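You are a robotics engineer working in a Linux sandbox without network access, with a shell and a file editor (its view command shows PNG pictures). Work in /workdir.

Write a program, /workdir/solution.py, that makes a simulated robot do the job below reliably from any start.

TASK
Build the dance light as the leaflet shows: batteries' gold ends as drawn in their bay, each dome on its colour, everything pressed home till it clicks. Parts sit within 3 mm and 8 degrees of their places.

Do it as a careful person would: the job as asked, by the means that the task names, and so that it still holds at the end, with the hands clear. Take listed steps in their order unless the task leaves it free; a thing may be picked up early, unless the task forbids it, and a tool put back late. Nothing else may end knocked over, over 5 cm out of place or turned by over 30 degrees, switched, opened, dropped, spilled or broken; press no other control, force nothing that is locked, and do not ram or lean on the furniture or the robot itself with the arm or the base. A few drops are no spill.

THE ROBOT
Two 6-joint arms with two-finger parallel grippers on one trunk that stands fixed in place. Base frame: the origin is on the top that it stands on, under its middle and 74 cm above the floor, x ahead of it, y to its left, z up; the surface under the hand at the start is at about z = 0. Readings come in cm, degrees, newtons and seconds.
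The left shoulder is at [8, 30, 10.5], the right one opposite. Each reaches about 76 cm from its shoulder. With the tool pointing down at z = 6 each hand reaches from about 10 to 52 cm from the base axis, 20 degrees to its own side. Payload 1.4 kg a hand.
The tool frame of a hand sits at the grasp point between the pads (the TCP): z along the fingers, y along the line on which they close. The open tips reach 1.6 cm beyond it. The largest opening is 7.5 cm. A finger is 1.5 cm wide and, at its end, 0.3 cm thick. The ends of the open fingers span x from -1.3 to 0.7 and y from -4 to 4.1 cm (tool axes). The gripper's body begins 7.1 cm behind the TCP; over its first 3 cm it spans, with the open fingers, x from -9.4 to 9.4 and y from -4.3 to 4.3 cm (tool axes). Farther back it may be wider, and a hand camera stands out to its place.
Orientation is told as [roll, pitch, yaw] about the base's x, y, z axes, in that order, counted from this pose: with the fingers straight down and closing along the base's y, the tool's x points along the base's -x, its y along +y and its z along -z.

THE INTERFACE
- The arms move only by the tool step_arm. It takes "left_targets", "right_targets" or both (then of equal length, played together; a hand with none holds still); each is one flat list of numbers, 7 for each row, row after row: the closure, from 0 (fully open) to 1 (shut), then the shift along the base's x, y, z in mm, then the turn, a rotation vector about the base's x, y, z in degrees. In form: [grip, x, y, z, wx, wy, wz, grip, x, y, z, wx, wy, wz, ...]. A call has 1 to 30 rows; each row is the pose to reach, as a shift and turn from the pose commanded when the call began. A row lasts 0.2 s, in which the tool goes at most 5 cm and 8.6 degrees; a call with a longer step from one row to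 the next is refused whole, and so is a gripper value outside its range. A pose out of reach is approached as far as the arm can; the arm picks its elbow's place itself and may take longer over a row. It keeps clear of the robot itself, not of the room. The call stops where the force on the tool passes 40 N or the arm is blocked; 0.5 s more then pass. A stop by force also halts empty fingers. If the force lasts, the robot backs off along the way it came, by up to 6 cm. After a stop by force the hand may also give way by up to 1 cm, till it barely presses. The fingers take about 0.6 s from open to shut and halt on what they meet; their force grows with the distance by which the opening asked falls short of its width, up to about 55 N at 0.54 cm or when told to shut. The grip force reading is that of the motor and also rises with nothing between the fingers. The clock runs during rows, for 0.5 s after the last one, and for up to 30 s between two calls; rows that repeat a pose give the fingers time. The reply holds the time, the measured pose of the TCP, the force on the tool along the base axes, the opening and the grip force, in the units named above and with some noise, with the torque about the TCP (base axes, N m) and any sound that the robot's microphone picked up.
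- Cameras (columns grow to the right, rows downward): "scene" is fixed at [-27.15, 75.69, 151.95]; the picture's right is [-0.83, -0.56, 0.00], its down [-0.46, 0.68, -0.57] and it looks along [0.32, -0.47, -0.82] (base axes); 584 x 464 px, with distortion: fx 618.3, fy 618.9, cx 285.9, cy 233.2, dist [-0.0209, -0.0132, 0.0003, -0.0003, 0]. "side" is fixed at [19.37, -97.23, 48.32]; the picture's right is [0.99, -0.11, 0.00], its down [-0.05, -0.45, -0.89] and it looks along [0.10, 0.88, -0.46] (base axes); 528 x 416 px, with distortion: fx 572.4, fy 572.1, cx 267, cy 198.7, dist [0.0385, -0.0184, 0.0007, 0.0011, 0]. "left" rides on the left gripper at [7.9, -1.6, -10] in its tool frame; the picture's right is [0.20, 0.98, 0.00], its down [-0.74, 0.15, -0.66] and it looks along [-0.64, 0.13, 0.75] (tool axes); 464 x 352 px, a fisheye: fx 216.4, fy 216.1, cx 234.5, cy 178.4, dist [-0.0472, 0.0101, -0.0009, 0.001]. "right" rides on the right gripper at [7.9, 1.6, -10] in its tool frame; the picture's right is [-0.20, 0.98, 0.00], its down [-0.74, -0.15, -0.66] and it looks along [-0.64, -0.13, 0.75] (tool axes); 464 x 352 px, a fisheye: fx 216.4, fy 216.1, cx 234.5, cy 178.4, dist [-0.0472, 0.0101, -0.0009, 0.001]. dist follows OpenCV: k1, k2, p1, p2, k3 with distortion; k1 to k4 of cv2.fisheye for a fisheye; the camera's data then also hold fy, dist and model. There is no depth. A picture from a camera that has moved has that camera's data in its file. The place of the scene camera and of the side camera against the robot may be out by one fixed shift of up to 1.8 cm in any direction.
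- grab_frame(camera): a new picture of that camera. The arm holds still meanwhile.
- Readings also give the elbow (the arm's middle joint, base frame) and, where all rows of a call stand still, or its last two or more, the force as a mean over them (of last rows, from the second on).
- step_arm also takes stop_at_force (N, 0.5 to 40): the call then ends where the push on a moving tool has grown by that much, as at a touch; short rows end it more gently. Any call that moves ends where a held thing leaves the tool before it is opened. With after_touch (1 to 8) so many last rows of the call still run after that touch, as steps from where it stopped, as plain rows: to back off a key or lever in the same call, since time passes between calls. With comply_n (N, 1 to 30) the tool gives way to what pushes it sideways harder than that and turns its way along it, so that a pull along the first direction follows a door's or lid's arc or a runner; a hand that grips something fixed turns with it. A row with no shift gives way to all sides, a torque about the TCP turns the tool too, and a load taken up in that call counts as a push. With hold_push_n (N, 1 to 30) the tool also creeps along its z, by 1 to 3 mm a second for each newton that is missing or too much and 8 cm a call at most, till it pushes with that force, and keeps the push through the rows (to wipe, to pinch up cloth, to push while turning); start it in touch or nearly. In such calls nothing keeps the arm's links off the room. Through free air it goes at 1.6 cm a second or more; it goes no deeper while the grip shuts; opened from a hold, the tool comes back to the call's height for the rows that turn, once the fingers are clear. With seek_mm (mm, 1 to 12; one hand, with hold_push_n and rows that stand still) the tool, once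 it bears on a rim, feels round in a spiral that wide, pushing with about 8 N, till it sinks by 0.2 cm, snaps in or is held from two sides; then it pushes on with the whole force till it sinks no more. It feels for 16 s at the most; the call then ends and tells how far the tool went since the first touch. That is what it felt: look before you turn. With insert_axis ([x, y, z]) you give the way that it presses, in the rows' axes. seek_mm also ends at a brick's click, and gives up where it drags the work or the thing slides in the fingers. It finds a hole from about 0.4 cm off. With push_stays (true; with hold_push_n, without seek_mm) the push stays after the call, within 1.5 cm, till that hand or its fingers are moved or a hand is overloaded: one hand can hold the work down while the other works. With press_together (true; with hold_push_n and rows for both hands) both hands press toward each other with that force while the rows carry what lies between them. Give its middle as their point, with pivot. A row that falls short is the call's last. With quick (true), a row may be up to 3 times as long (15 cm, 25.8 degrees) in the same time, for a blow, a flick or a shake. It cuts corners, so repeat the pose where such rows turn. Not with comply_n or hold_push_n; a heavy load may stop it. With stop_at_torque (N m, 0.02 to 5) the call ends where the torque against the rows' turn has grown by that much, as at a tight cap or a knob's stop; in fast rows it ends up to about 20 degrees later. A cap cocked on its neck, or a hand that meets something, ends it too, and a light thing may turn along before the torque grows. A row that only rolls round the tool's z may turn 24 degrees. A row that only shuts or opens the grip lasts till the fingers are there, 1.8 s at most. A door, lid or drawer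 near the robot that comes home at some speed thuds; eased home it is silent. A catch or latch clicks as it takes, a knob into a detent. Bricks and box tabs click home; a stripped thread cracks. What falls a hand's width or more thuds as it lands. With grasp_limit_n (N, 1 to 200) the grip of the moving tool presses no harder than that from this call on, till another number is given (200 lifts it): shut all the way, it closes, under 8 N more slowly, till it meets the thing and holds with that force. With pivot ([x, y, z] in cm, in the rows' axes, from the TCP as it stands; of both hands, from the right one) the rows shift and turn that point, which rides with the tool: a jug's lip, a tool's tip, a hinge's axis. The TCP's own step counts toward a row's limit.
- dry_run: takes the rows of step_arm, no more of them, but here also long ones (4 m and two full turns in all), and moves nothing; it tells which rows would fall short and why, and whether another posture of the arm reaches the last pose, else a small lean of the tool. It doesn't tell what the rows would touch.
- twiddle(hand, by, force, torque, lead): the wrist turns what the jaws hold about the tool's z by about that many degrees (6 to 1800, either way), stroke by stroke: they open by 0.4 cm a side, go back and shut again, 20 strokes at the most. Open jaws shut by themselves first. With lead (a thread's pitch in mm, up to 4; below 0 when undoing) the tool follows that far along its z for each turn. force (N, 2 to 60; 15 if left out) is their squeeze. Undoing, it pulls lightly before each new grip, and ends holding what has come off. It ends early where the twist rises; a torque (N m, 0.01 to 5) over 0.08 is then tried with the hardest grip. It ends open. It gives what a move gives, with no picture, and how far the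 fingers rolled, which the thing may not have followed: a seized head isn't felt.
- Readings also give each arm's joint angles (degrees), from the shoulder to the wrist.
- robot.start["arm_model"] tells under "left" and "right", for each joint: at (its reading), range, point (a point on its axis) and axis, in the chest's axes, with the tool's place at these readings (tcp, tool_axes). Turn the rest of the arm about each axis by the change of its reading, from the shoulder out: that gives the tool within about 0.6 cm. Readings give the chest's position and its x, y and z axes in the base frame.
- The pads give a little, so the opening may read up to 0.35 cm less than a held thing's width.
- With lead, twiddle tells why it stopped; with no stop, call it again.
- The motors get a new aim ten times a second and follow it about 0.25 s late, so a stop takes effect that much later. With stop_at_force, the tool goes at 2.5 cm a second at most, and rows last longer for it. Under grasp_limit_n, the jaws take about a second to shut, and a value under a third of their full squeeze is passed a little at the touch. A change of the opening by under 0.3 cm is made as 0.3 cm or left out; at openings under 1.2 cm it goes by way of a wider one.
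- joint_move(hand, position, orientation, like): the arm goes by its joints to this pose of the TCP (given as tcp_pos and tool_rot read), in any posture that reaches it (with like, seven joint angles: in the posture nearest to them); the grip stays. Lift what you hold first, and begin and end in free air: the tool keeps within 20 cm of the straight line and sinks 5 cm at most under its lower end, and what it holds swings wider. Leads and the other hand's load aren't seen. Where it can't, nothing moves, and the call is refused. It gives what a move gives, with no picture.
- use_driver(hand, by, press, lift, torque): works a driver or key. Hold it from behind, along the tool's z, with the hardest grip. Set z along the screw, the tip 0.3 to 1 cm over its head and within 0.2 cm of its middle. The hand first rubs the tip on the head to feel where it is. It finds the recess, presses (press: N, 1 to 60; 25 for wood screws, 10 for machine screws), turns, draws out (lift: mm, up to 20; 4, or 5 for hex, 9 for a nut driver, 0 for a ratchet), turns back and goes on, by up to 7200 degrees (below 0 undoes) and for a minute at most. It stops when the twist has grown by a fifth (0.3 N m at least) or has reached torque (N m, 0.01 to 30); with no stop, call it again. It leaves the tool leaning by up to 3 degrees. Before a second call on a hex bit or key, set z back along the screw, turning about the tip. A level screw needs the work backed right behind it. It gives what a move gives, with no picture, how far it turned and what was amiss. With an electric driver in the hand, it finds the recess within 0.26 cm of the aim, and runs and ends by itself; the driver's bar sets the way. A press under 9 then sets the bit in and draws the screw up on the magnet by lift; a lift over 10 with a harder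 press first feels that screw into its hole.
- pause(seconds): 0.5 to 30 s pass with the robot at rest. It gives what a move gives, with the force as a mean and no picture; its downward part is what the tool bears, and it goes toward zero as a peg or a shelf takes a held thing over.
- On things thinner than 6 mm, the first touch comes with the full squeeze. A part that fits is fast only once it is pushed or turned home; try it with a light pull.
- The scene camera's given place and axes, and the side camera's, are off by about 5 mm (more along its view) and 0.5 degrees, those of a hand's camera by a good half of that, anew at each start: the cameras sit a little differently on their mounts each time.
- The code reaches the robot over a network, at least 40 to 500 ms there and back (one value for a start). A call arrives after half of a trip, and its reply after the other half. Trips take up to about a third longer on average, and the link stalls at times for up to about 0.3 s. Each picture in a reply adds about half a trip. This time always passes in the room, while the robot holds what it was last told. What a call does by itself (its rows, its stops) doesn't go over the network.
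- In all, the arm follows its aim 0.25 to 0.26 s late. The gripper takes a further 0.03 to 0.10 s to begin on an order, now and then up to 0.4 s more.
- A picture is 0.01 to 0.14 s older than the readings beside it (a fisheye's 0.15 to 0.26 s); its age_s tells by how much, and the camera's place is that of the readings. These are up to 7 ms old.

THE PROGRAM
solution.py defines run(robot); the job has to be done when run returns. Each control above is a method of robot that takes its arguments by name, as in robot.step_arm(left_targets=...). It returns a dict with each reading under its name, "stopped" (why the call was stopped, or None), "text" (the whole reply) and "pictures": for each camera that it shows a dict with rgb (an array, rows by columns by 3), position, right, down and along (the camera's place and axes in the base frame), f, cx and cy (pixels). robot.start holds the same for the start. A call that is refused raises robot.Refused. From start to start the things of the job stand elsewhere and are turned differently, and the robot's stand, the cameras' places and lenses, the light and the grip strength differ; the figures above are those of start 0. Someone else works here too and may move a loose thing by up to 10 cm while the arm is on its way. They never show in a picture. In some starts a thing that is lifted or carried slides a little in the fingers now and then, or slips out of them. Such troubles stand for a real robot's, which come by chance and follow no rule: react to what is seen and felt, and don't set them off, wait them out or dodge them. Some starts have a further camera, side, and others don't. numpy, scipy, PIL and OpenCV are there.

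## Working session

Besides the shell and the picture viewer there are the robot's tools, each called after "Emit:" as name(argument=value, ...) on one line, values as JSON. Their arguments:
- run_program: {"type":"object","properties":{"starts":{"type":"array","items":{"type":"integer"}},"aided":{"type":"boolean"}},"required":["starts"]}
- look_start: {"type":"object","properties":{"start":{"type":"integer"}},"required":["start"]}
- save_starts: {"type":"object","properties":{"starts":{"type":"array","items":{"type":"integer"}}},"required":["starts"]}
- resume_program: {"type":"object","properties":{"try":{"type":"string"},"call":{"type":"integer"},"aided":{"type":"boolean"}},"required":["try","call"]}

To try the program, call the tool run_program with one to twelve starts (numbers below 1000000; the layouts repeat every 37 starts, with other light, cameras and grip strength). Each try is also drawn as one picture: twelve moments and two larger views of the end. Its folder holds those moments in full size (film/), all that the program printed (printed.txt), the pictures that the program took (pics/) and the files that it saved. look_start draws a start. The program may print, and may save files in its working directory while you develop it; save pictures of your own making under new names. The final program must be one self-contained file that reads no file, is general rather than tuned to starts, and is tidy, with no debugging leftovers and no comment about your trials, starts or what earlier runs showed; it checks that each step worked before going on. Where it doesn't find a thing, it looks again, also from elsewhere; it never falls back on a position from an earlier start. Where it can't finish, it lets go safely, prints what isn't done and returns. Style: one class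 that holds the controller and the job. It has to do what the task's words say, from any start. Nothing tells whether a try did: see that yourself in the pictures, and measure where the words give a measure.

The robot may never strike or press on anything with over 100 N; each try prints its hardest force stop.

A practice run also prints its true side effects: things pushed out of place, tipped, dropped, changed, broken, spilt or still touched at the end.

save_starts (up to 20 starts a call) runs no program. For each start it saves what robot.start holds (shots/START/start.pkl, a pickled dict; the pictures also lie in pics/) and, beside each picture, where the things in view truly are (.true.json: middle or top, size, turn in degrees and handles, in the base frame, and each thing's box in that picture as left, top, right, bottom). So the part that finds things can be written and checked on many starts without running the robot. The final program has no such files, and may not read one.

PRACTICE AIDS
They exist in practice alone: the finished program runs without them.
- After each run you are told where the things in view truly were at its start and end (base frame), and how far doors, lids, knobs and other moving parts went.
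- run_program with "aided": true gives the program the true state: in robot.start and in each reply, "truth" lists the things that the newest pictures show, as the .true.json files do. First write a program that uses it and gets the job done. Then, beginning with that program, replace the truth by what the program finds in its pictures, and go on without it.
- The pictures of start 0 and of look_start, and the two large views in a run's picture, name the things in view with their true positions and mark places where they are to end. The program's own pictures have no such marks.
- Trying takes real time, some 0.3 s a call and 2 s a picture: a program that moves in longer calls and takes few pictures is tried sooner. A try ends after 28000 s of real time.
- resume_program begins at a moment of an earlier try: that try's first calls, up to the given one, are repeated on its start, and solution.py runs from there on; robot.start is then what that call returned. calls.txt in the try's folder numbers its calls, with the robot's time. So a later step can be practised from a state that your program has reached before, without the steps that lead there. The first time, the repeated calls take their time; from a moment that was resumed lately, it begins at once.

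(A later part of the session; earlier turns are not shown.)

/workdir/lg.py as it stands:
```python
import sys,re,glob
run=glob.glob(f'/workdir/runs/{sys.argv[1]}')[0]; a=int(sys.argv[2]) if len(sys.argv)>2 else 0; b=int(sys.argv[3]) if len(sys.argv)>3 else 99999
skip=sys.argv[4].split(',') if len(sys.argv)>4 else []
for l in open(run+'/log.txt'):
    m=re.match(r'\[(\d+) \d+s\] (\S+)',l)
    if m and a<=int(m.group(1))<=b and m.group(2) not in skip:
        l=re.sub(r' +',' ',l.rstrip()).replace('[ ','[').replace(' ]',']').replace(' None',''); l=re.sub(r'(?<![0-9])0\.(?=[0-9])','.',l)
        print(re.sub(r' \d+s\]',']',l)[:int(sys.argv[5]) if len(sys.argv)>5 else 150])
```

Emit:
run_program(starts=[7,34,10,26,27,2])

```text
start 7: the program ran to its end; ended at 929 s after 435 calls; force stops 0; side effects: lamp base is still touched; picture: runs/027_start7/film.png
truly, at the start (base frame, cm): dance light base middle [34.0, 7.4, 2.6], turned -11.0 degrees; battery middle [25.5, 28.2, 2.1], turned -90.0 degrees; battery middle [25.5, 22.6, 2.1], turned -90.0 degrees; battery cover middle [28.0, 36.0, 1.7], turned -90.0 degrees; led bulb middle [40.2, 26.2, 1.5], turned -74.0 degrees; led bulb middle [50.8, 41.3, 0.7], turned -68.0 degrees; led bulb middle [31.0, 21.7, 1.5], turned 125.0 degrees; led bulb middle [29.4, 43.4, 0.7], turned -29.0 degrees; led bulb middle [34.0, 23.3, 1.5], turned 35.0 degrees; led bulb middle [36.9, 28.5, 1.5], turned 88.0 degrees; red dome middle [37.6, -41.0, 1.4], turned 76.0 degrees; orange dome middle [16.4, -22.7, 1.4], turned -171.0 degrees; yellow dome middle [48.1, -31.3, 2.2], turned -68.0 degrees; green dome middle [24.5, -25.0, 2.2], turned -119.0 degrees; blue dome middle [32.4, -14.0, 2.2], turned -172.0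 degrees; purple dome middle [18.6, -17.1, 1.4], turned -4.0 degrees
truly, at the end (base frame, cm): dance light base middle [33.9, 7.5, 2.6], turned -11.0 degrees; battery middle [26.5, 11.6, 2.1], turned -11.0 degrees; battery middle [25.5, 6.6, 2.1], turned -11.0 degrees; battery cover middle [26.0, 9.1, 4.5], turned 169.0 degrees; led bulb middle [40.1, 26.0, 1.5], turned -115.0 degrees; led bulb middle [50.8, 41.3, 0.7], turned -68.0 degrees; led bulb middle [28.7, 2.7, 4.7], turned -41.0 degrees; led bulb middle [29.4, 43.4, 0.7], turned -29.0 degrees; led bulb middle [34.0, 23.1, 1.5], turned -87.0 degrees; led bulb middle [37.0, 28.4, 1.5], turned -44.0 degrees; red dome middle [37.6, -41.0, 1.4], turned 76.0 degrees; orange dome middle [16.4, -22.7, 1.4], turned -171.0 degrees; yellow dome middle [48.1, -31.3, 2.2], turned -68.0 degrees; green dome middle [24.5, -25.0, 2.2], turned -119.0 degrees; blue dome middle [32.4, -14.0, 2.2], turned -172.0 degrees; purple dome middle [18.6, -17.1, 1.4], turned -4.0 degrees
[418] Setback: the bulb did not click home
[419] Setback: there is no place for the bulb
[420] Setback: there is no place for the bulb
[421] Setback: there is no place for the bulb
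[435] Not done: bulb, bulb, bulb, bulb, bulb, bulb, red dome, orange dome, yellow dome, green dome, blue dome, purpl

start 34: the program ran to its end; ended at 1089 s after 553 calls; force stops 0; side effects: none; picture: runs/027_start34/film.png
truly, at the start (base frame, cm): dance light base middle [23.8, 12.6, 2.6], turned -71.0 degrees; battery middle [25.5, 38.2, 2.1], turned -90.0 degrees; battery middle [25.5, 32.6, 2.1], turned -90.0 degrees; battery cover middle [28.0, 46.0, 1.7], turned -90.0 degrees; led bulb middle [43.1, 30.0, 1.5], turned -43.0 degrees; led bulb middle [30.2, 33.0, 1.5], turned 96.0 degrees; led bulb middle [38.1, 41.2, 1.5], turned 32.0 degrees; led bulb middle [42.0, 42.9, 1.5], turned -156.0 degrees; led bulb middle [48.6, 31.3, 1.5], turned 95.0 degrees; led bulb middle [48.6, 35.1, 1.5], turned 144.0 degrees; red dome middle [44.0, -24.2, 2.2], turned -31.0 degrees; orange dome middle [17.2, -21.5, 1.4], turned -37.0 degrees; yellow dome middle [33.4, -27.9, 1.4], turned -95.0 degrees; green dome middle [9.1, -12.3, 1.4], turned -178.0 degrees; blue dome middle [34.5, -6.7, 2.2], turned -41.0 degrees; purple dome middle [25.0, -10.3, 2.2], turned 105.0 degrees
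truly, at the end (base frame, cm): dance light base middle [23.8, 12.6, 2.6], turned -71.0 degrees; battery middle [23.5, 21.1, 2.1], turned -70.0 degrees; battery middle [18.7, 19.4, 2.1], turned -71.0 degrees; battery cover middle [21.1, 20.2, 4.5], turned -71.0 degrees; led bulb middle [43.0, 29.8, 1.5], turned -130.0 degrees; led bulb middle [32.9, 41.1, 1.5], turned -77.0 degrees; led bulb middle [38.0, 41.4, 1.5], turned 119.0 degrees; led bulb middle [28.1, 13.9, 5.3], turned 85.0 degrees; led bulb middle [48.4, 31.3, 1.5], turned -178.0 degrees; led bulb middle [26.9, 9.4, 4.7], turned 129.0 degrees; red dome middle [44.0, -24.2, 2.2], turned -31.0 degrees; orange dome middle [17.2, -21.5, 1.4], turned -37.0 degrees; yellow dome middle [33.4, -27.9, 1.4], turned -95.0 degrees; green dome middle [9.1, -12.3, 1.4], turned -178.0 degrees; blue dome middle [34.5, -6.7, 2.2], turned -41.0 degrees; purple dome middle [25.0, -10.3, 2.2], turned 105.0 degrees
[536] Setback: the bulb did not click home
[537] Setback: there is no place for the bulb
[538] Setback: there is no place for the bulb
[539] Setback: there is no place for the bulb
[553] Not done: bulb, bulb, bulb, bulb, bulb, red dome, orange dome, yellow dome, green dome, blue dome, purple dome

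start 10: the program ran to its end; ended at 1330 s after 632 calls; force stops 0; side effects: shirt basket tipped; shirt basket on the floor; shirt basket was pushed out of place; shirt basket was dropped, not set down; picture: runs/027_start10/film.png
truly, at the start (base frame, cm): dance light base middle [24.4, -8.2, 2.6], turned 174.0 degrees; battery middle [25.5, 18.2, 2.1], turned -90.0 degrees; battery middle [25.5, 12.6, 2.1], turned -90.0 degrees; battery cover middle [28.0, 26.0, 1.7], turned -90.0 degrees; led bulb middle [44.3, 30.1, 1.5], turned -118.0 degrees; led bulb middle [36.1, 26.5, 1.5], turned 140.0 degrees; led bulb middle [42.8, 27.2, 1.5], turned -96.0 degrees; led bulb middle [40.1, 10.4, 1.5], turned 148.0 degrees; led bulb middle [35.9, 18.3, 1.5], turned 87.0 degrees; led bulb middle [49.2, 18.6, 1.5], turned -15.0 degrees; red dome middle [35.6, -46.9, 1.4], turned -147.0 degrees; orange dome middle [16.8, -27.2, 1.4], turned 134.0 degrees; yellow dome middle [34.1, -22.6, 1.9], turned 123.0 degrees; green dome middle [19.7, -40.5, 1.4], turned 8.0 degrees; blue dome middle [30.3, -19.6, 1.4], turned 123.0 degrees; purple dome middle [24.0, -24.7, 2.2], turned -178.0 degrees
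truly, at the end (base frame, cm): dance light base middle [24.4, -8.2, 2.6], turned 174.0 degrees; battery middle [32.2, -11.6, 2.1], turned 174.0 degrees; battery cover middle [32.5, -9.1, 4.5], turned 174.0 degrees; led bulb middle [48.3, 33.8, 0.7], turned -79.0 degrees; led bulb middle [42.6, 27.2, 1.5], turned 178.0 degrees; led bulb middle [40.2, 10.5, 1.5], turned 57.0 degrees; led bulb middle [26.8, -8.4, 5.3], turned -158.0 degrees; led bulb middle [49.3, 18.8, 1.5], turned 76.0 degrees; red dome middle [35.6, -46.9, 1.4], turned -147.0 degrees; orange dome middle [16.8, -27.2, 1.4], turned 134.0 degrees; yellow dome middle [34.1, -22.6, 1.9], turned 123.0 degrees; green dome middle [19.7, -40.5, 1.4], turned 8.0 degrees; purple dome middle [24.0, -24.7, 2.2], turned -178.0 degrees; speed wheel middle [41.5, -44.2, 1.7], turned -22.0 degrees; ball spindle middle [38.0, -34.0, 4.7], turned -90.0 degrees; mirror ball middle [49.1, -44.0, 4.7], turned -158.0 degrees
[98] Setback: the right arm was stopped: stopped in row 4 (right hand): the held thing left the tool; the commanded
[278] Setback: the bulb is not where it was seen
[438] Setback: there is no way to take the bulb
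[450] Setback: the bulb is no longer under the hand
[632] Not done: bulb, bulb, bulb, bulb, red dome, orange dome, yellow dome, green dome, blue dome, purple dome, knob

start 26: the program ran to its end; ended at 842 s after 387 calls; force stops 0; side effects: none; picture: runs/027_start26/film.png
truly, at the start (base frame, cm): dance light base middle [19.9, 9.3, 2.6], turned -177.0 degrees; battery middle [20.5, 33.2, 2.1], turned -90.0 degrees; battery middle [20.5, 27.6, 2.1], turned -90.0 degrees; battery cover middle [22.1, 46.5, 1.5], turned -92.0 degrees; led bulb middle [26.1, 28.2, 1.5], turned 111.0 degrees; led bulb middle [46.0, 43.3, 0.8], turned -59.0 degrees; led bulb middle [39.1, 23.0, 0.7], turned -130.0 degrees; led bulb middle [36.5, 40.7, 1.5], turned -134.0 degrees; led bulb middle [30.1, 40.3, 1.5], turned -139.0 degrees; led bulb middle [30.5, 26.5, 1.5], turned -114.0 degrees; red dome middle [33.1, -28.8, 2.2], turned -123.0 degrees; orange dome middle [14.2, -12.6, 1.4], turned 5.0 degrees; yellow dome middle [27.9, -12.3, 2.2], turned 93.0 degrees; green dome middle [19.1, -12.3, 2.2], turned -29.0 degrees; blue dome middle [39.4, -22.8, 2.2], turned -150.0 degrees; purple dome middle [13.4, -25.4, 1.4], turned 105.0 degrees
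truly, at the end (base frame, cm): dance light base middle [19.9, 9.3, 2.6], turned -177.0 degrees; battery middle [20.5, 32.8, 2.1], turned -90.0 degrees; battery middle [20.5, 27.6, 2.1], turned -90.0 degrees; battery cover middle [22.1, 46.6, 1.5], turned -92.0 degrees; led bulb middle [26.1, 28.2, 1.5], turned 111.0 degrees; led bulb middle [46.0, 43.3, 0.8], turned -59.0 degrees; led bulb middle [39.1, 23.0, 0.7], turned -130.0 degrees; led bulb middle [36.5, 40.7, 1.5], turned -134.0 degrees; led bulb middle [30.1, 40.3, 1.5], turned -139.0 degrees; led bulb middle [30.5, 26.5, 1.5], turned -114.0 degrees; red dome middle [33.1, -28.8, 2.2], turned -123.0 degrees; orange dome middle [14.2, -12.6, 1.4], turned 5.0 degrees; yellow dome middle [27.9, -12.3, 2.2], turned 93.0 degrees; green dome middle [19.1, -12.3, 2.2], turned -29.0 degrees; blue dome middle [39.4, -22.8, 2.2], turned -150.0 degrees; purple dome middle [13.4, -25.4, 1.4], turned 105.0 degrees
[125] Setback: the battery is not where it was seen
[160] Setback: no battery is to be found
[200] Setback: no battery is to be found
[258] Setback: the fingers missed the battery
[387] Not done: battery, battery, cover, bulb, bulb, bulb, bulb, bulb, bulb, red dome, orange dome, yellow dome, gre

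start 27: the program ran to its end; ended at 423 s after 252 calls; force stops 0; side effects: none; picture: runs/027_start27/film.png
truly, at the start (base frame, cm): dance light base middle [20.5, 9.2, 2.6], turned 168.0 degrees; battery middle [20.5, 33.2, 2.1], turned -90.0 degrees; battery middle [22.0, 48.9, 1.3], turned -18.0 degrees; battery cover middle [23.0, 41.0, 1.7], turned -90.0 degrees; led bulb middle [18.4, 23.5, 0.9], turned -47.0 degrees; led bulb middle [37.3, 40.2, 1.5], turned 131.0 degrees; led bulb middle [33.5, 47.6, 0.7], turned 105.0 degrees; led bulb middle [26.8, 31.9, 1.5], turned 82.0 degrees; led bulb middle [28.9, 28.6, 1.5], turned 105.0 degrees; led bulb middle [44.5, 35.8, 1.5], turned 110.0 degrees; red dome middle [31.1, -12.8, 2.2], turned 93.0 degrees; orange dome middle [13.0, -15.2, 1.4], turned 71.0 degrees; yellow dome middle [31.7, -28.9, 2.2], turned -131.0 degrees; green dome middle [23.2, -26.5, 2.2], turned -129.0 degrees; blue dome middle [28.9, -2.0, 1.4], turned -9.0 degrees; purple dome middle [25.1, -18.1, 2.2], turned 31.0 degrees
truly, at the end (base frame, cm): dance light base middle [20.5, 9.2, 2.6], turned 168.0 degrees; battery middle [20.5, 33.4, 2.1], turned -91.0 degrees; battery middle [22.0, 48.9, 1.3], turned -18.0 degrees; battery cover middle [23.0, 41.3, 1.7], turned -91.0 degrees; led bulb middle [18.8, 23.4, 0.7], turned -27.0 degrees; led bulb middle [37.4, 40.3, 1.5], turned 131.0 degrees; led bulb middle [33.5, 47.6, 0.7], turned 105.0 degrees; led bulb middle [26.8, 32.1, 1.5], turned 82.0 degrees; led bulb middle [28.9, 28.7, 1.5], turned 105.0 degrees; led bulb middle [44.5, 35.9, 1.5], turned 114.0 degrees; red dome middle [31.1, -12.8, 2.2], turned 93.0 degrees; orange dome middle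 [13.0, -15.2, 1.4], turned 71.0 degrees; yellow dome middle [31.7, -28.9, 2.2], turned -131.0 degrees; green dome middle [23.2, -26.5, 2.2], turned -129.0 degrees; purple dome middle [25.1, -18.1, 2.2], turned 31.0 degrees; speed wheel middle [32.1, -22.9, 1.7], turned 159.0 degrees
[93] Setback: the fingers missed the battery
[116] Setback: the fingers missed the battery
[135] Setback: the fingers missed the battery
[160] Setback: the fingers missed the battery
[252] Not done: battery, battery, cover, bulb, bulb, bulb, bulb, bulb, bulb, red dome, orange dome, yellow dome, gre

start 2: the program ran to its end; ended at 1151 s after 575 calls; force stops 0; side effects: none; picture: runs/027_start2/film.png
truly, at the start (base frame, cm): dance light base middle [33.5, 3.7, 2.6], turned 11.0 degrees; battery middle [25.5, 28.2, 2.1], turned -90.0 degrees; battery middle [22.8, 23.0, 2.1], turned -177.0 degrees; battery cover middle [28.0, 36.0, 1.7], turned -90.0 degrees; led bulb middle [36.1, 41.9, 0.7], turned 74.0 degrees; led bulb middle [30.2, 27.4, 1.5], turned -141.0 degrees; led bulb middle [35.8, 19.6, 1.5], turned -134.0 degrees; led bulb middle [34.5, 28.9, 1.5], turned -144.0 degrees; led bulb middle [32.8, 21.1, 1.5], turned -81.0 degrees; led bulb middle [49.1, 26.0, 1.5], turned -95.0 degrees; red dome middle [30.5, -24.0, 2.5], turned -90.0 degrees; orange dome middle [17.5, -26.5, 1.4], turned -27.0 degrees; yellow dome middle [34.2, -28.5, 2.2], turned 38.0 degrees; green dome middle [15.7, -19.7, 1.4], turned 163.0 degrees; blue dome middle [34.0, -14.3, 2.2], turned 26.0 degrees; purple dome middle [16.8, -31.9, 1.4], turned -18.0 degrees
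truly, at the end (base frame, cm): dance light base middle [33.5, 3.7, 2.6], turned 11.0 degrees; battery middle [26.0, -0.3, 2.1], turned -168.0 degrees; battery middle [25.0, 4.7, 2.1], turned 11.0 degrees; battery cover middle [25.5, 2.2, 4.5], turned -169.0 degrees; led bulb middle [36.1, 41.9, 0.7], turned 74.0 degrees; led bulb middle [30.3, 27.5, 1.5], turned -141.0 degrees; led bulb middle [37.9, 9.2, 5.3], turned 85.0 degrees; led bulb middle [34.5, 29.0, 1.5], turned -143.0 degrees; led bulb middle [50.2, -0.9, 0.7], turned 81.0 degrees; led bulb middle [32.8, 8.2, 5.3], turned 40.0 degrees; red dome middle [30.5, -24.0, 2.5], turned -90.0 degrees; orange dome middle [17.5, -26.5, 1.4], turned -27.0 degrees; yellow dome middle [34.2, -28.5, 2.2], turned 38.0 degrees; green dome middle [15.7, -19.7, 1.4], turned 163.0 degrees; blue dome middle [34.0, -14.3, 2.2], turned 26.0 degrees; purple dome middle [16.8, -31.9, 1.4], turned -18.0 degrees
[149] Setback: the battery is not where it was seen
[558] Setback: the bulb did not click home
[559] Setback: there is no place for the bulb
[560] Setback: there is no place for the bulb
[575] Not done: bulb, bulb, bulb, bulb, red dome, orange dome, yellow dome, green dome, blue dome, purple dome, knob
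```

```bash
cd /workdir; tail -3 mon.log; awk 'NR==8' mon.log; python3 lg.py 027_start7 60 440 kit,stock 120 | cut -c1-120 | head -120
```

```text
18:05:41 486 3498 15:261 14:8 206:384 
18:07:41 324 3660 15:263 14:8 
18:09:41 320 3664 15:265 
17:51:40 1126 2858 15:249 14:4 14:5 14:4 224:188 198:105 198:87 14:4 14:5 215:148 204:157 
[78] gold [.51 .51]
[78] ===== battery [-8.15 2.53 2.1] [24.14 28.18 2.09]
[82] inspect 2 [.19 .12 .04] [1. .01 -.01] .65 .34
[82] plan left True 9.9 2.6 [-.18 -0. -.98] [-.03 -.17 -.98] [28.5 -4.84 132.69 45.17 79. 108.8]
[86] hover [-.15 .03 .09] .74 -.15
[90] shut 2.48 [-.07 0. .85]
[97] held [.01 .06 .01] .94 .64 2.48
[102] peck [0. 0. -0.] [-.22 .06 .31] 8.0 .85 .09
[103] press 18 [-.29 .18 -.19] [-1.2 -.9 20.] False
[104] press 25 [-.53 .35 -.59] [-.5 -2.3 24.3] False
[108] peck [0. .04 -.19] [.03 .14 .3] 10.6 .23 .67
[109] press 18 [-.27 .18 -.18] [.5 -2. 19.6] False
[115] peck [-.04 0. .17] [-.14 .08 .29] 6.2 .05 .87
[118] regrasp left [-0. -0. -1.] 9.18
[122] hover [.16 .08 -.08] .51 -.0
[127] shut 2.48 [.05 .01 .93]
[128] press 18 [-.17 -.18 -.27] [0. -.2 17.3] True
[132] ===== battery [-8.15 -2.53 2.1] [24.18 22.67 2.08]
[138] inspect 2 [.11 .1 .06] [1. .01 0.] .69 .45
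[138] plan left [20. -6. 1.3] 8.32 2.6 [0. 0. -1.] [-0. 0. -1.] [76.16 29. 89.58 56.68 88.4 -73.55]
[142] hover [-.03 -.02 .06] .78 -.15
[145] shut 2.48 [-.18 -0. .69]
[160] inspect 2 [-.12 .22 .17] [-.86 -.51 .01] .73 .43
[160] plan left True 10.98 2.6 [-0. -0. -1.] [-0. -0. -1.] [58.21 14.6 108.45 52.58 88.49 -41.75]
[164] hover [-.09 -.1 .02] .71 -.03
[167] shut 2.48 [-.07 .01 .76]
[174] held [-.01 -.01 -.03] 1.95 .72 2.48
[177] peck [0. 0. 0.] [-.02 .01 .03] 4.3 .9 .1
[178] press 18 [-.09 -.05 -.25] [.3 .8 19.1] True
[182] ===== cover [-8.15 0. 3.6] [26.44 36. .74]
[187] inspect 2 [.04 .18 .04] [.01 -.01 1.] 1.03 1.03
[187] plan left True 11.77 1.2 [-.01 .01 -1.] [0. 0. -1.] [54.93 9.31 108.83 57.58 88.53 -45.03]
[190] hover [.06 .06 -.05] .94 -.0
[196] shut 1.12 [.12 -.04 .89]
[203] held [.02 -0. 0.] .43 1.06 1.12
[207] peck [0. 0. 0.] [.02 -.03 -.08] 4.2 .73 .08
[208] press 18 [-.1 -.11 -.3] [0. -.4 19.1] True
[212] ===== bulb [.2 -4.5 4.65] [29.35 21.34 1.6]
[218] inspect 2 [.27 -.03 -.12] [.49 .87 0.] .89 .54
[218] plan left True 1.68 1.4 [-.24 -.44 -.87] [.7 .51 -.5] [73.2 42.62 88.69 72.45 143.96 -55.93]
[222] hover [-.14 .03 -.02] .86 .01
[225] shut 1.24 [-.07 .03 1.12]
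[232] held [.03 -.03 0.] .47 .53 1.24
[237] peck [0. 0. -0.] [-.02 -.03 .29] 5.4 .31 .03
[238] press 18 [-.14 -.19 -.64] [2.1 -2.8 20.] False
[242] peck [.04 .04 -.08] [.04 -.03 .34] 5.9 .08 .03
[246] peck [.04 .08 -.07] [.09 .02 .31] 6.0 .05 .02
[251] peck [-.04 .08 -.08] [.02 .17 .51] 6.4 .01 .0
[254] peck [-.08 -.04 -.04] [-0. 0. .32] 5.3 .08 .04
[257] peck [-.08 -.04 -.05] [-.05 -.09 .31] 5.2 .06 .03
[262] peck [-.12 .04 -.06] [-.11 .11 .52] 4.5 .01 .0
[265] peck [.12 -.04 -.03] [-.02 -.06 .24] 4.6 .15 .07
[266] press 18 [-.15 -.17 -.63] [2.2 -1.2 20.7] False
[272] peck [.2 0. -.07] [.11 .09 .34] 4.8 .01 .02
[276] peck [.2 -.08 -.08] [.09 -.05 .27] 6.2 .02 .02
[281] peck [.24 0. -.08] [.43 .08 .5] 5.7 .0 .0
[286] peck [-.2 -.08 -.07] [-.11 -.06 .52] 5.8 .01 .01
[290] peck [.16 -.12 -.05] [.22 -.15 .53] 4.8 .0 .0
[295] peck [.04 -.04 -.02] [-.06 -.05 .34] 6.1 .05 .11
[300] held [-.01 .02 -.01] .28 .51 1.24
[304] peck [0. 0. 0.] [-0. .01 .29] 6.1 .33 .04
[305] press 18 [-.18 -.17 -.7] [2.2 -3.4 20.5] False
[310] peck [.04 0. -.08] [.05 .03 .29] 5.4 .1 .04
[313] peck [.04 0. -.09] [0. .01 .22] 5.7 .11 .04
[316] peck [.08 0. -.11] [.01 .04 .28] 6.1 .07 .03
[321] peck [.12 -.04 -.12] [.26 .06 .5] 5.0 .01 .0
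[325] peck [0. 0. -.04] [-.03 -.05 .26] 4.2 .19 .09
[326] press 18 [-.15 -.14 -.64] [1.6 -2.6 21.1] False
[331] peck [.08 -.08 -.11] [.18 -.1 .48] 5.5 .01 .01
[336] peck [-.04 .04 -.06] [-.03 .04 .3] 5.8 .08 .16
[339] peck [-.08 .04 -.08] [-.05 -0. .27] 5.8 .08 .16
[342] peck [.04 .16 -.09] [-.01 .01 .35] 5.9 .04 .1
[347] peck [.04 .2 -.09] [.06 .32 .51] 7.9 .0 .0
[352] peck [-.04 0. -.04] [-.06 -.07 .31] 5.5 .08 .19
[355] peck [-.08 .04 -.06] [-.14 .32 .48] 6.9 .0 .0
[359] peck [-.04 0. -.04] [-.03 .01 .31] 6.7 .1 .24
[364] held [.01 .01 -.02] .09 .61 1.24
[367] peck [0. 0. 0.] [.01 -.01 .3] 6.1 .3 .03
[368] press 18 [-.17 -.14 -.69] [1.5 -1.2 19.7] False
[372] peck [.04 .04 -.07] [.07 .06 .33] 5.5 .07 .02
[375] peck [-.04 0. -.07] [.02 .04 .28] 6.0 .07 .03
[378] peck [-.04 -.04 -.09] [-.06 -.02 .21] 6.0 .09 .03
[381] peck [.12 -.04 -.11] [.01 -.02 .21] 5.7 .07 .02
[385] peck [.16 0. -.13] [.32 -.02 .46] 4.4 .0 .0
[389] peck [-.04 0. -.09] [-.1 -.02 .27] 6.4 .07 .03
[394] peck [.08 -.08 -.11] [.07 -.03 .22] 6.8 .06 .03
[397] peck [.08 .16 -.13] [.06 .06 .26] 5.8 .04 .02
[402] peck [.08 .2 -.14] [.06 .04 .24] 5.7 .03 .01
[406] peck [.08 .2 -.14] [.05 .24 .5] 7.5 .01 .0
[410] peck [0. -.04 -.1] [.08 .05 .26] 4.9 .09 .05
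[414] peck [.04 -.12 -.11] [-.02 -.02 .19] 6.8 .1 .05
[417] peck [.04 -.12 -.12] [.12 -.08 .47] 5.2 .02 .01
[418] Setback: the bulb did not click home
[419] Setback: there is no place for the bulb
[420] Setback: there is no place for the bulb
[421] Setback: there is no place for the bulb
[422] Setback: there is no place for the bulb
[423] Setback: there is no place for the bulb
[424] Setback: there is no place for the bulb
[425] Setback: there is no place for the bulb
[426] Setback: there is no place for the bulb
[427] Setback: there is no place for the bulb
[428] Setback: there is no place for the bulb
[429] Setback: there is no place for the bulb
[430] Setback: there is no place for the bulb
[431] Setback: there is no place for the bulb
[432] Setback: there is no place for the bulb
[433] Setback: there is no place for the bulb
[435] Not done: bulb, bulb, bulb, bulb, bulb, bulb, red dome, orange dome, yellow dome, green dome, blue dome, purple do
```

```bash
cd /workdir; python3 lg.py 027_start34 60 540 kit,stock,peck,hover,inspect 120 | cut -c1-120 | head -70; python3 lg.py 027_start2 60 560 kit,stock,peck,hover,inspect,shut,held 120 | cut -c1-120 | head -70
```

```text
[78] gold [.57 .6]
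[78] ===== battery [-8.15 -2.53 2.1] [26.25 32.58 2.02]
[83] plan left True 10.86 2.6 [-0. 0. -1.] [-0. -0. -1.] [26.09 -10.64 136.67 57.57 89.13 46.32]
[90] shut 2.48 [-.08 .02 .78]
[97] held [.03 -.03 -.03] 1.97 .56 2.48
[102] press 18 [.09 .06 -.15] [.4 .9 20.4] True
[106] ===== battery [-8.15 2.53 2.1] [26.27 38.16 1.99]
[116] plan left True 10.82 2.6 [-.01 0. -1.] [-0. -0. -1.] [17.58 -1.66 128.79 56.33 89.28 37.83]
[123] shut 2.48 [-.14 .03 .72]
[130] held [.04 -.04 -.16] 2.6 .62 2.47
[135] press 18 [.06 .04 -.18] [-1.3 .5 20.8] True
[139] ===== cover [-8.15 0. 3.6] [28.75 46.08 .74]
[144] plan left True 11.06 1.2 [.01 .01 -1.] [0. 0. -1.] [21.39 -8.28 128.48 63.25 89.26 41.71]
[151] shut 1.1 [-.02 .04 .92]
[158] held [-.11 -.03 .03] .77 .89 1.1
[162] press 18 [.02 .08 -.2] [0. -.6 18.5] False
[167] press 18 [.07 .04 -.14] [-2.6 2.1 17.4] False
[227] held [.01 -0. -.02] .55 .88 1.1
[238] press 18 [.06 .12 -.12] [-1.5 2.8 19.4] False
[239] press 25 [.05 .15 -.32] [-.1 2.2 23.7] False
[286] held [.01 0. .01] .21 .89 1.1
[291] press 18 [.08 -.04 -.18] [1.3 -.3 22.1] True
[295] ===== bulb [.2 4.5 4.65] [43.35 43.21 1.6]
[301] plan left True 3.51 1.4 [.58 .28 -.77] [-.24 -.73 -.64] [.48 18.95 120.66 63.06 42.14 65.6]
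[308] shut 1.26 [-.09 -.17 1.22]
[315] held [.02 -.06 -.02] .27 .56 1.26
[321] press 18 [.06 .13 -.39] [-.6 1.2 17.9] True
[325] ===== bulb [5.4 4.5 4.65] [49.93 34.68 1.49]
[330] plan left True 2.82 1.4 [.4 -.3 -.87] [-.43 -.75 -.5] [9.17 36.74 102.84 75.03 34.85 54.41]
[340] shut 1.26 [.01 -.12 1.28]
[347] held [.01 -.07 -.02] .36 .68 1.26
[351] press 18 [.12 .09 -.46] [1.4 -.9 21.8] False
[357] press 18 [.14 .09 -.36] [-.2 -.9 21.4] False
[365] press 18 [.13 .07 -.33] [1.4 -.7 21.2] False
[407] held [0. -0. -.03] .57 .66 1.26
[411] press 18 [.1 .12 -.39] [1. -.9 21.5] False
[453] press 18 [.1 .09 -.44] [-.5 -2.1 20.7] False
[469] press 18 [.11 .07 -.39] [.3 -.6 19.7] False
[476] held [-.02 -.01 -.04] .2 .63 1.26
[480] press 18 [.11 .12 -.43] [1.4 -.3 21.8] False
[485] press 18 [.11 .09 -.34] [1.7 -.7 20.7] False
[534] press 18 [.11 .12 -.43] [1.6 -.9 21.1] False
[536] Setback: the bulb did not click home
[537] Setback: there is no place for the bulb
[538] Setback: there is no place for the bulb
[539] Setback: there is no place for the bulb
[540] Setback: there is no place for the bulb
[83] gold [.51 .51]
[83] ===== battery [-8.15 2.53 2.1] [22.75 23.31 2.03]
[93] plan left True 10.59 2.6 [-0. .01 -1.] [0. -0. -1.] [56.59 20.5 101.16 57.29 90.24 -19.64]
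[114] press 18 [-.04 -.02 -.17] [-1. .3 19.6] True
[118] ===== battery [-8.15 -2.53 2.1] [25.65 28.49 2.13]
[124] plan left [12. 14. 1.3] 8.24 2.6 [-.01 0. -1.] [-0. -0. -1.] [63.29 -10.06 137.22 52.16 90.26 35.6]
[149] Setback: the battery is not where it was seen
[191] ===== battery [-8.15 -2.53 2.1] [20.8 12.31 1.33]
[195] plan left [12. 6. 1.3] 8.24 2.6 [.34 0. -.94] [0. .34 -.94] [81.29 27. 100.59 71.15 93.54 -5.94]
[221] plan right True 10.88 2.6 [-0. 0. -1.] [0. -0. -1.] [59.88 30.15 87.75 64.49 91.9 -42.88]
[243] press 18 [-.03 -0. -.27] [.2 .8 20.8] True
[247] ===== cover [-8.15 0. 3.6] [27.99 36.45 .81]
[254] plan left True 11.82 1.2 [0. 0. -1.] [0. 0. -1.] [57.87 24.07 89.9 65.01 90.17 -18.38]
[272] press 18 [-.05 -.02 -.33] [1.4 -.7 19.] True
[276] ===== bulb [5.4 4.5 4.65] [36.43 19.6 1.5]
[282] plan left True 3.55 1.4 [.57 -.33 -.75] [-.24 -.73 -.64] [7.97 33.15 97.7 61.41 41.29 76.52]
[300] press 18 [.06 .12 -.51] [.8 .4 19.3] True
[304] ===== bulb [.2 4.5 4.65] [49.92 26.5 1.48]
[309] plan left True 4.05 1.4 [.57 -.05 -.82] [-.41 -.71 -.57] [11.02 35.85 98.3 71.54 39.59 60.76]
[327] press 18 [.02 .07 -.49] [.8 -1.1 18.4] True
[331] ===== bulb [8. 0. 4.65] [33.6 21.59 1.48]
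[336] plan left True 2.24 1.4 [.56 .09 -.82] [-.25 -.78 -.57] [11.58 41.97 85.88 61.89 35.63 80.64]
[355] press 18 [.08 .15 -.6] [4. -.7 20.3] False
[356] press 25 [.07 .16 -.69] [2.1 -.6 22.6] False
[378] press 18 [.08 .22 -.62] [.1 -1.3 20.4] False
[426] press 18 [.04 .16 -.7] [.5 -2. 21.5] False
[427] press 25 [.07 .17 -.74] [.6 -1.6 21.3] False
[498] press 18 [.09 .22 -.72] [1.7 -2.1 22.7] False
[499] press 25 [.07 .25 -.8] [-1.1 -3.3 22.2] False
[558] Setback: the bulb did not click home
[559] Setback: there is no place for the bulb
[560] Setback: there is no place for the bulb
```

```bash
cd /workdir; python3 lg.py 027_start34 158 292 kit,stock 120 | cut -c1-120 | head -24; echo; python3 lg.py 027_start26 40 400 kit 330 | cut -c1-330 | head -40
```

```text
[158] held [-.11 -.03 .03] .77 .89 1.1
[161] peck [0. 0. -0.] [.1 .02 .36] 7.9 .31 .03
[162] press 18 [.02 .08 -.2] [0. -.6 18.5] False
[166] peck [-.08 -.04 .05] [-.03 -.05 .34] 6.4 .31 .07
[167] press 18 [.07 .04 -.14] [-2.6 2.1 17.4] False
[173] peck [-.08 0. .04] [.12 -.05 .39] 9.5 .06 .05
[176] peck [-.12 0. .06] [-.34 .06 .4] 7.3 .04 .01
[181] peck [-.08 0. .06] [-.17 .08 .39] 7.6 .07 .03
[186] peck [-.08 -.12 .07] [-.08 -.16 .38] 8.9 .07 .03
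[189] peck [.08 .16 .07] [.09 .15 .42] 9.6 .04 .01
[194] peck [-.16 -.16 .07] [-.16 -.1 .37] 7.1 .05 .02
[198] peck [.16 .12 .07] [.25 .16 .41] 8.1 .02 .0
[203] peck [-.12 -.24 .08] [-.15 -.26 .38] 9.9 .04 .01
[208] peck [-.04 .24 .07] [.03 .1 .42] 8.8 .01 .0
[212] peck [.2 -.2 .08] [.16 -.21 .34] 7.3 .05 .01
[217] peck [-.32 -.2 .08] [-.41 -.15 .33] 7.8 .05 .01
[222] peck [-.08 .32 .07] [-.02 .43 .39] 9.6 .02 .0
[227] held [.01 -0. -.02] .55 .88 1.1
[231] peck [0. 0. 0.] [.29 -.03 .4] 7.1 .05 .01
[234] peck [-.04 0. .07] [-.29 .07 .42] 8.7 .06 .01
[237] peck [-.04 -.04 .09] [.07 -.1 .3] 5.4 .47 .05
[238] press 18 [.06 .12 -.12] [-1.5 2.8 19.4] False
[239] press 25 [.05 .15 -.32] [-.1 2.2 23.7] False
[243] peck [-.04 .04 .05] [-.19 .1 .43] 8.2 .06 .02

[77] stock knob:.95@42,-28 red:.9@32,-29 green:.87@17,-12 blue:.86@38,-23 purple:.83@12,-25 bulb:.79@26,28 orange:.76@13,-12 spindle:.65@32,-19 yellow:.52@26,-12 bulb:.48@38,22 battery:.45@20,33 bulb:.41@30,26 ball:.28@45,-12
[79] gold [0. 0.]
[81] gold [.54 .55]
[116] stock knob:.97@42,-28 yellow:.93@27,-13 red:.89@32,-29 blue:.87@38,-23 purple:.85@12,-26 green:.84@18,-13 orange:.78@13,-13 spindle:.61@32,-19 battery:.53@20,34 bulb:.49@39,23 ball:.45@45,-13 battery:.4@20,29
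[116] ===== battery [-8.15 -2.53 2.1] [20.13 34.2 2.25]
[120] inspect 2 [.76 -.38 -.18] [1. .02 .01] .48 .44
[123] inspect 3 [.79 -.64 -.29] [.98 .2 .02] .23 .23
[125] inspect 4 [.71 -.7 -.08] [.98 .22 .01] .25 .25
[125] Setback: the battery is not where it was seen
[160] stock knob:1.01@42,-28 yellow:.91@27,-13 red:.89@32,-29 blue:.88@38,-23 bulb:.84@46,44 orange:.8@13,-13 green:.8@18,-13 purple:.79@12,-25 spindle:.49@32,-19 bulb:.4@26,29 ball:.31@45,-13
[160] Setback: no battery is to be found
[200] stock knob:.98@42,-28 yellow:.91@27,-13 blue:.89@38,-23 red:.89@32,-29 purple:.87@12,-26 green:.86@18,-13 orange:.76@13,-13 spindle:.44@32,-19 ball:.33@48,10
[200] Setback: no battery is to be found
[235] stock knob:.99@42,-28 yellow:.91@26,-12 orange:.88@13,-13 red:.88@32,-29 blue:.86@38,-23 green:.83@18,-12 purple:.81@12,-25 spindle:.55@32,-19 bulb:.54@39,23 bulb:.52@26,28 battery:.46@20,27 bulb:.43@30,26 battery:.43@20,33
[235] ===== battery [-8.15 2.53 2.1] [19.95 32.95 2.06]
[241] inspect 2 [.85 .55 -.04] [1. .03 -0.] .36 .36
[243] inspect 3 [.67 1.26 .06] [1. .02 0.] .45 .44
[245] inspect 4 [.6 1.07 .1] [1. .02 .03] .4 .4
[245] plan left True 10.44 2.6 [-.15 -0. -.99] [-.01 .17 -.98] [57.6 24.43 98.91 60.4 97.16 -28.88]
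[249] hover [.55 -.59 .15] .59 -.14
[255] shut .08 [-1.06 -.36 3.72]
[258] Setback: the fingers missed the battery
[262] ===== battery [-8.15 -2.53 2.1] [21.09 33.43 2.32]
[267] inspect 2 [-.06 -.31 -.26] [1. .02 -.01] .46 .45
[270] inspect 3 [-.05 -.32 -.26] [1. .02 0.] .25 .25
[273] inspect 4 [-.04 -1.22 -.36] [1. .02 .02] .07 .07
[273] Setback: the battery is not where it was seen
[310] stock knob:.97@42,-28 yellow:.92@27,-12 blue:.88@38,-23 red:.88@32,-29 bulb:.87@46,43 purple:.84@12,-26 green:.84@18,-13 orange:.75@13,-13 bulb:.52@30,25 spindle:.44@31,-19 bulb:.4@38,22 bulb:.39@30,40 ball:.33@44,-13
[310] Setback: no battery is to be found
[344] stock knob:1.01@42,-28 red:.9@32,-29 blue:.89@38,-23 yellow:.89@27,-12 purple:.84@12,-26 bulb:.82@36,40 orange:.79@13,-13 green:.74@18,-13 spindle:.67@32,-19 bulb:.58@25,28 bulb:.49@30,26 bulb:.44@45,43 ball:.33@45,-12
[344] Setback: no battery is to be found
[383] stock knob:.92@42,-28 yellow:.9@27,-12 red:.89@32,-29 blue:.86@38,-23 purple:.77@12,-26 orange:.72@13,-13 green:.59@18,-13 spindle:.55@32,-19 ball:.48@45,-13
[383] Setback: no battery is to be found
[387] Not done: battery, battery, cover, bulb, bulb, bulb, bulb, bulb, bulb, red dome, orange dome, yellow dome, green dome, blue dome, purple dome, knob, spindle, ball
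```

```bash
cd /workdir; python3 lg.py 027_start27 45 400 kit 200 | cut -c1-200 | head -30; python3 lg.py 027_start10 45 640 kit,peck,hover,stock 150 | cut -c1-150 | head -70
```

```text
[76] stock knob:.99@32,-23 cover:.95@24,41 bulb:.92@46,36 bulb:.91@38,40 yellow:.9@32,-29 red:.89@31,-13 orange:.88@13,-15 purple:.87@25,-18 bulb:.85@28,32 bulb:.82@30,29 green:.8@23,-27 blue:.8@29,-2
[78] gold [.53 .57]
[78] ===== battery [-8.15 -2.53 2.1] [21.53 33.66 2.08]
[82] inspect 2 [-.29 -.22 .11] [1. -.01 -0.] .57 .3
[82] plan left True 10.46 2.6 [-.18 0. -.98] [.04 .17 -.98] [49.25 24.51 100.03 65.76 96.18 -52.52]
[86] hover [-.23 -.22 .03] .75 -.11
[90] shut 2.74 [-.04 .05 .77]
[93] Setback: the fingers missed the battery
[97] ===== battery [-8.15 2.53 2.1] [21.01 33.22 2.22]
[101] inspect 2 [.04 .08 -.15] [1. -.02 0.] .45 .36
[104] inspect 3 [.1 .01 .06] [1. -.02 .01] .46 .25
[106] inspect 4 [.07 .13 -.16] [1. -.02 -0.] .36 .29
[106] plan left True 10.28 2.6 [-.18 0. -.98] [.04 .17 -.98] [55.1 31.48 89.19 70.25 95.47 -46.67]
[110] hover [-.08 -.04 .12] .77 -.15
[113] shut 2.74 [.04 .06 .86]
[116] Setback: the fingers missed the battery
[120] ===== battery [-8.15 -2.53 2.1] [21. 33.32 2.19]
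[125] inspect 2 [-0. .14 -.14] [1. -.03 .01] .55 .44
[125] plan left True 10.32 2.6 [-.17 0. -.99] [.04 .17 -.98] [49.25 24.51 100.03 65.76 96.18 -52.52]
[129] hover [-.02 -.08 .17] .74 -.13
[132] shut 2.74 [-.01 .11 .79]
[135] Setback: the fingers missed the battery
[139] ===== battery [-8.15 2.53 2.1] [20.97 33.38 2.21]
[144] inspect 2 [-.04 -.07 -.04] [1. -.01 .02] .52 .41
[147] inspect 3 [0. -.17 -.1] [1. -.02 .01] .32 .3
[150] inspect 4 [.02 -.18 -.07] [1. -.01 .01] .4 .32
[150] plan left True 10.37 2.6 [-.16 0. -.99] [.04 .17 -.98] [55.1 31.48 89.19 70.25 95.47 -46.67]
[154] hover [-.08 .17 .1] .75 -.15
[157] shut 2.74 [.02 .01 .77]
[160] Setback: the fingers missed the battery
[83] gold [.57 .57]
[83] ===== battery [-8.15 2.53 2.1] [24.89 12.35 2.01]
[88] inspect 2 [.34 .01 -.18] [1. 0. .02] .6 .37
[88] plan right True 9.3 2.6 [.02 0. -1.] [0. 0. -1.] [40.97 19.38 102.42 56.61 89.13 -43.59]
[95] shut 2.48 [.02 -.01 .7]
[98] Setback: the right arm was stopped: stopped in row 4 (right hand): the held thing left the tool; the commanded pose is now the measured one
[141] ===== battery [-8.15 -2.53 2.1] [26.98 5.3 1.25]
[146] inspect 2 [-.29 -.33 .03] [.97 -.23 0.] .61 .26
[146] plan right True 10.65 2.6 [0. -0. -1.] [0. 0. -1.] [46.07 27.36 90.73 60.18 89.07 -38.5]
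[156] shut 2.48 [.07 -.32 .69]
[163] held [-.01 .12 .02] 1.61 .78 2.48
[167] press 18 [-.05 .07 -.26] [-.3 -1.4 18.4] True
[171] ===== battery [-8.15 2.53 2.1] [24.97 17.93 2.12]
[176] inspect 2 [.2 -.05 -.15] [1. -0. 0.] .74 .53
[176] plan right True 7.9 2.6 [.17 -0. -.98] [-.02 -.17 -.98] [43.96 26.84 94.34 65.13 95.43 -40.28]
[184] shut 2.48 [0. -.03 .91]
[190] held [.01 .12 .01] .62 .59 2.48
[194] press 18 [-.05 .13 -.23] [-.3 -.5 19.1] True
[198] ===== cover [-8.15 0. 3.6] [27.42 25.79 .95]
[204] inspect 2 [.17 .03 .12] [-.01 -.02 1.] 1.1 1.1
[204] plan left [14. 8. 0.] 7.54 1.2 [.01 .02 -1.] [0. 0. -1.] [71.97 5.26 121.56 52.39 89.64 -19.53]
[211] shut 1.08 [-.08 .03 1.18]
[227] inspect 2 [.08 .08 -.03] [-.01 -0. 1.] .64 .64
[227] plan right True 11.61 1.2 [.01 0. -1.] [0. 0. -1.] [43.46 22. 92.73 63.78 88.98 -41.14]
[235] shut 1.08 [-.08 .04 .78]
[242] held [.02 .06 -.08] .54 1.02 1.08
[248] press 18 [-.08 .04 -.17] [-1.6 -2.4 17.5] False
[255] press 18 [-.08 .03 -.25] [-1.3 -.1 18.4] False
[262] press 18 [-.07 .05 -.26] [-1.8 -1. 18.7] False
[268] press 18 [-.08 .1 -.26] [.4 -.5 20.6] True
[272] ===== bulb [5.4 -4.5 4.65] [36. 45.33 .75]
[278] inspect 2 [.9 .76 -.9] [.54 -.84 0.] -.53 -.53
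[278] Setback: the bulb is not where it was seen
[310] ===== bulb [.2 -4.5 4.65] [36.04 25.4 1.6]
[314] inspect 2 [.12 .31 .42] [-.72 .7 .03] .87 .4
[314] plan left True 7.47 1.4 [.53 -.52 -.67] [-.52 -.38 -.77] [39.01 35.12 87.4 69.59 50.84 68.94]
[321] shut 1.26 [-.15 -.03 1.19]
[327] held [-.01 .04 -.02] 1.0 .62 1.26
[333] press 18 [.1 .1 -.46] [0. -2.2 17.9] True
[372] ===== bulb [-2.4 0. 4.65] [35.25 17.44 1.67]
[376] inspect 2 [.1 -.06 -.02] [.06 1. 0.] .88 .69
[376] plan left True 5.33 1.4 [-.05 -.76 -.65] [.64 -0. -.77] [81.37 28.07 96.71 46.96 129.42 -102.5]
[383] shut 1.23 [-.12 -.06 1.23]
[390] held [.03 -.07 -.04] .6 .64 1.23
[396] press 18 [-.16 .1 -.53] [1. -.3 16.7] True
[433] ===== bulb [8. 0. 4.65] [49.08 18.37 1.48]
[438] inspect 2 [.2 0. -.65] [.9 -.16 .41] .65 .23
[438] Setback: there is no way to take the bulb
[442] ===== bulb [.2 4.5 4.65] [44.17 30.15 1.76]
[446] inspect 2 [.03 .23 .5] [-.44 -.89 .1] .9 .1
[446] plan left True 7.61 1.4 [.31 .62 -.72] [-.52 -.38 -.77] [49.09 45.18 70.27 68.03 49.29 82.01]
[450] Setback: the bulb is no longer under the hand
[454] ===== bulb [5.4 4.5 4.65] [44.18 30.38 2.16]
[458] inspect 2 [.14 .27 .15] [-.01 -0. 1.] .49 .22
[460] inspect 3 [.14 .32 .1] [-.01 -0. 1.] .27 .11
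[462] inspect 4 [.14 .31 .1] [-.21 -.05 .98] .41 .12
[462] plan left True 10.95 1.4 [.12 .04 -.99] [-.07 -.05 -1.] [65.73 33.94 73.49 70.46 84.55 100.3]
[469] shut .07 [-.13 .09 .66]
[472] Setback: the fingers missed the bulb
[476] ===== bulb [5.4 -4.5 4.65] [44.18 29.81 1.52]
[480] inspect 2 [-.2 1.21 -1.56] [-.81 -.42 -.41] -.45 -.45
[480] Setback: the bulb is not where it was seen
[521] ===== bulb [8. 0. 4.65] [48.01 33.48 .85]
[525] inspect 2 [.09 -0. -.09] [0. .01 1.] .46 .02
[528] inspect 3 [.22 -0. -.16] [0. .01 1.] .25 .2
[531] inspect 4 [.13 -.01 -.14] [0. .01 1.] .1 .1
[531] Setback: the bulb is not where it was seen
[565] ===== bulb [5.4 4.5 4.65] [49.25 18.1 .8]
[570] inspect 2 [-.06 .18 .29] [.97 -.23 .08] .85 .24
[570] Setback: there is no way to take the bulb
```

View /workdir/runs/027_start10/film.png

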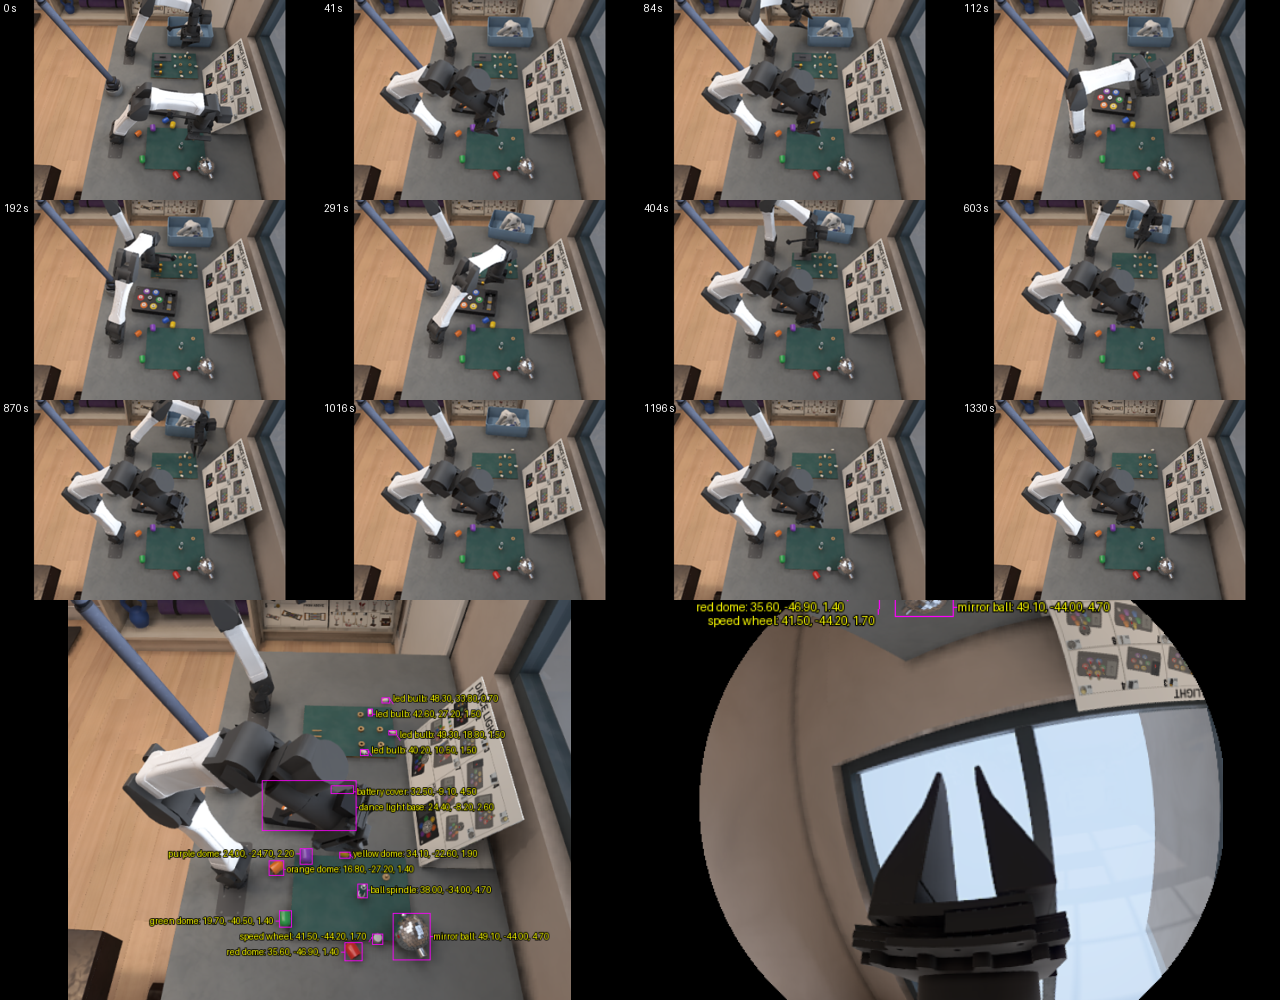

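```bash
cd /workdir; python3 lg.py 027_start26 0 80 stock 170 | head -24; python3 lg.py 027_start10 0 80 stock 170 | head -24
```

```text
[4] kit left [-12.08 7.46 -1.29 6.34 -1.16 -175.4] [16.05 7.5 -174.28]
[6] kit left [.24 .24 -.3 1.54 1.43 -.01] [15.27 8.26 -177.01]
[8] kit left [-.06 .46 .52 .25 -.18 -.18] [14.71 8.53 -177.38]
[11] kit left [.42 -1.06 -1.01 -2.32 -.98 .66] [14.94 8.47 -178.62]
[13] kit left [-.49 -.14 -.46 -1.39 .75 -1.45] [14.78 8.06 -180.93]
[15] kit left [-.11 1. -.01 2.96 -1.18 1.5] [14.8 6.98 180.91]
[17] kit left [1.16 -.89 .8 1.08 .41 -.88] [12.86 8.34 -180.73]
[21] kit right [-3.87 -.42 -.57 .82 -1.26 4.08] [15.27 8.9 -177.84]
[23] kit right [-.54 -.3 .12 -.79 -.01 -.24] [15.39 9.01 -177.57]
[25] kit right [.05 .18 -.06 .13 .3 -.1] [15.46 8.95 -177.45]
[27] kit right [.05 -.01 .05 .03 -.47 -.08] [15.5 8.99 -177.41]
[29] kit right [-.14 .01 -.08 .21 .36 .13] [15.54 8.99 -177.31]
[31] kit right [.01 .06 .03 -.16 -.24 .21] [15.49 8.99 -177.4]
[34] kit right [-0. -.09 .01 .11 .38 -.32] [15.54 9.02 -177.3]
[36] kit right [-.04 .01 -.01 -.23 .08 .02] [15.53 9.01 -177.33]
[56] kit left [-.74 1.23 -.18 2.2 .02 1.31] [16.26 7.83 -176.16]
[75] kit right [.73 -1.3 -.04 -.26 -.15 -1.06] [15.45 9.05 -177.24]
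[79] gold [0. 0.]
[4] kit left [-8.89 -8.02 -.7 .48 1.45 172.23] [21.19 -7.63 172.68]
[6] kit left [-.81 -.13 .73 -1.06 .63 .2] [21.61 -8.44 173.53]
[8] kit left [.26 -.08 -.12 .8 -.56 -.5] [21.44 -8.27 174.02]
[10] kit left [-.01 -.1 -.14 -1. .09 -.11] [21.38 -8.46 173.65]
[13] kit left [-.12 .25 .3 .06 .37 .18] [20.81 -8.22 173.21]
[15] kit left [-.03 -.21 .03 .76 -.27 .23] [20.97 -8.11 173.68]
[18] kit left [.13 -.01 -0. -.05 .3 .17] [21.12 -8.06 173.72]
[21] kit left [-.06 -.2 -.18 1.11 -1.25 -.4] [21.23 -7.98 173.34]
[25] kit right [-.02 -.27 -.34 -1.09 -.01 1.46] [21.36 -8. 173.51]
[27] kit right [-.6 -.36 .5 -.02 .48 -.72] [21.04 -7.72 173.23]
[29] kit right [.08 .25 -.05 -.19 -.04 -.23] [21.1 -7.85 173.33]
[32] kit right [.11 .01 -.11 -.44 -.56 .34] [21.21 -7.89 173.51]
[35] kit right [0. .11 -.02 .11 -.42 -.13] [21.23 -7.88 173.55]
[38] kit right [.03 -.19 .07 -.12 -.02 -.2] [21.23 -7.85 173.62]
[40] kit right [.02 .05 -.01 .57 -.03 -.28] [21.22 -7.87 173.58]
[42] kit right [-.05 -.05 .1 -.44 .89 -.02] [21.18 -7.9 173.56]
[60] kit left [-.03 .29 .03 1.01 -.46 .13] [21.14 -7.99 173.52]
```

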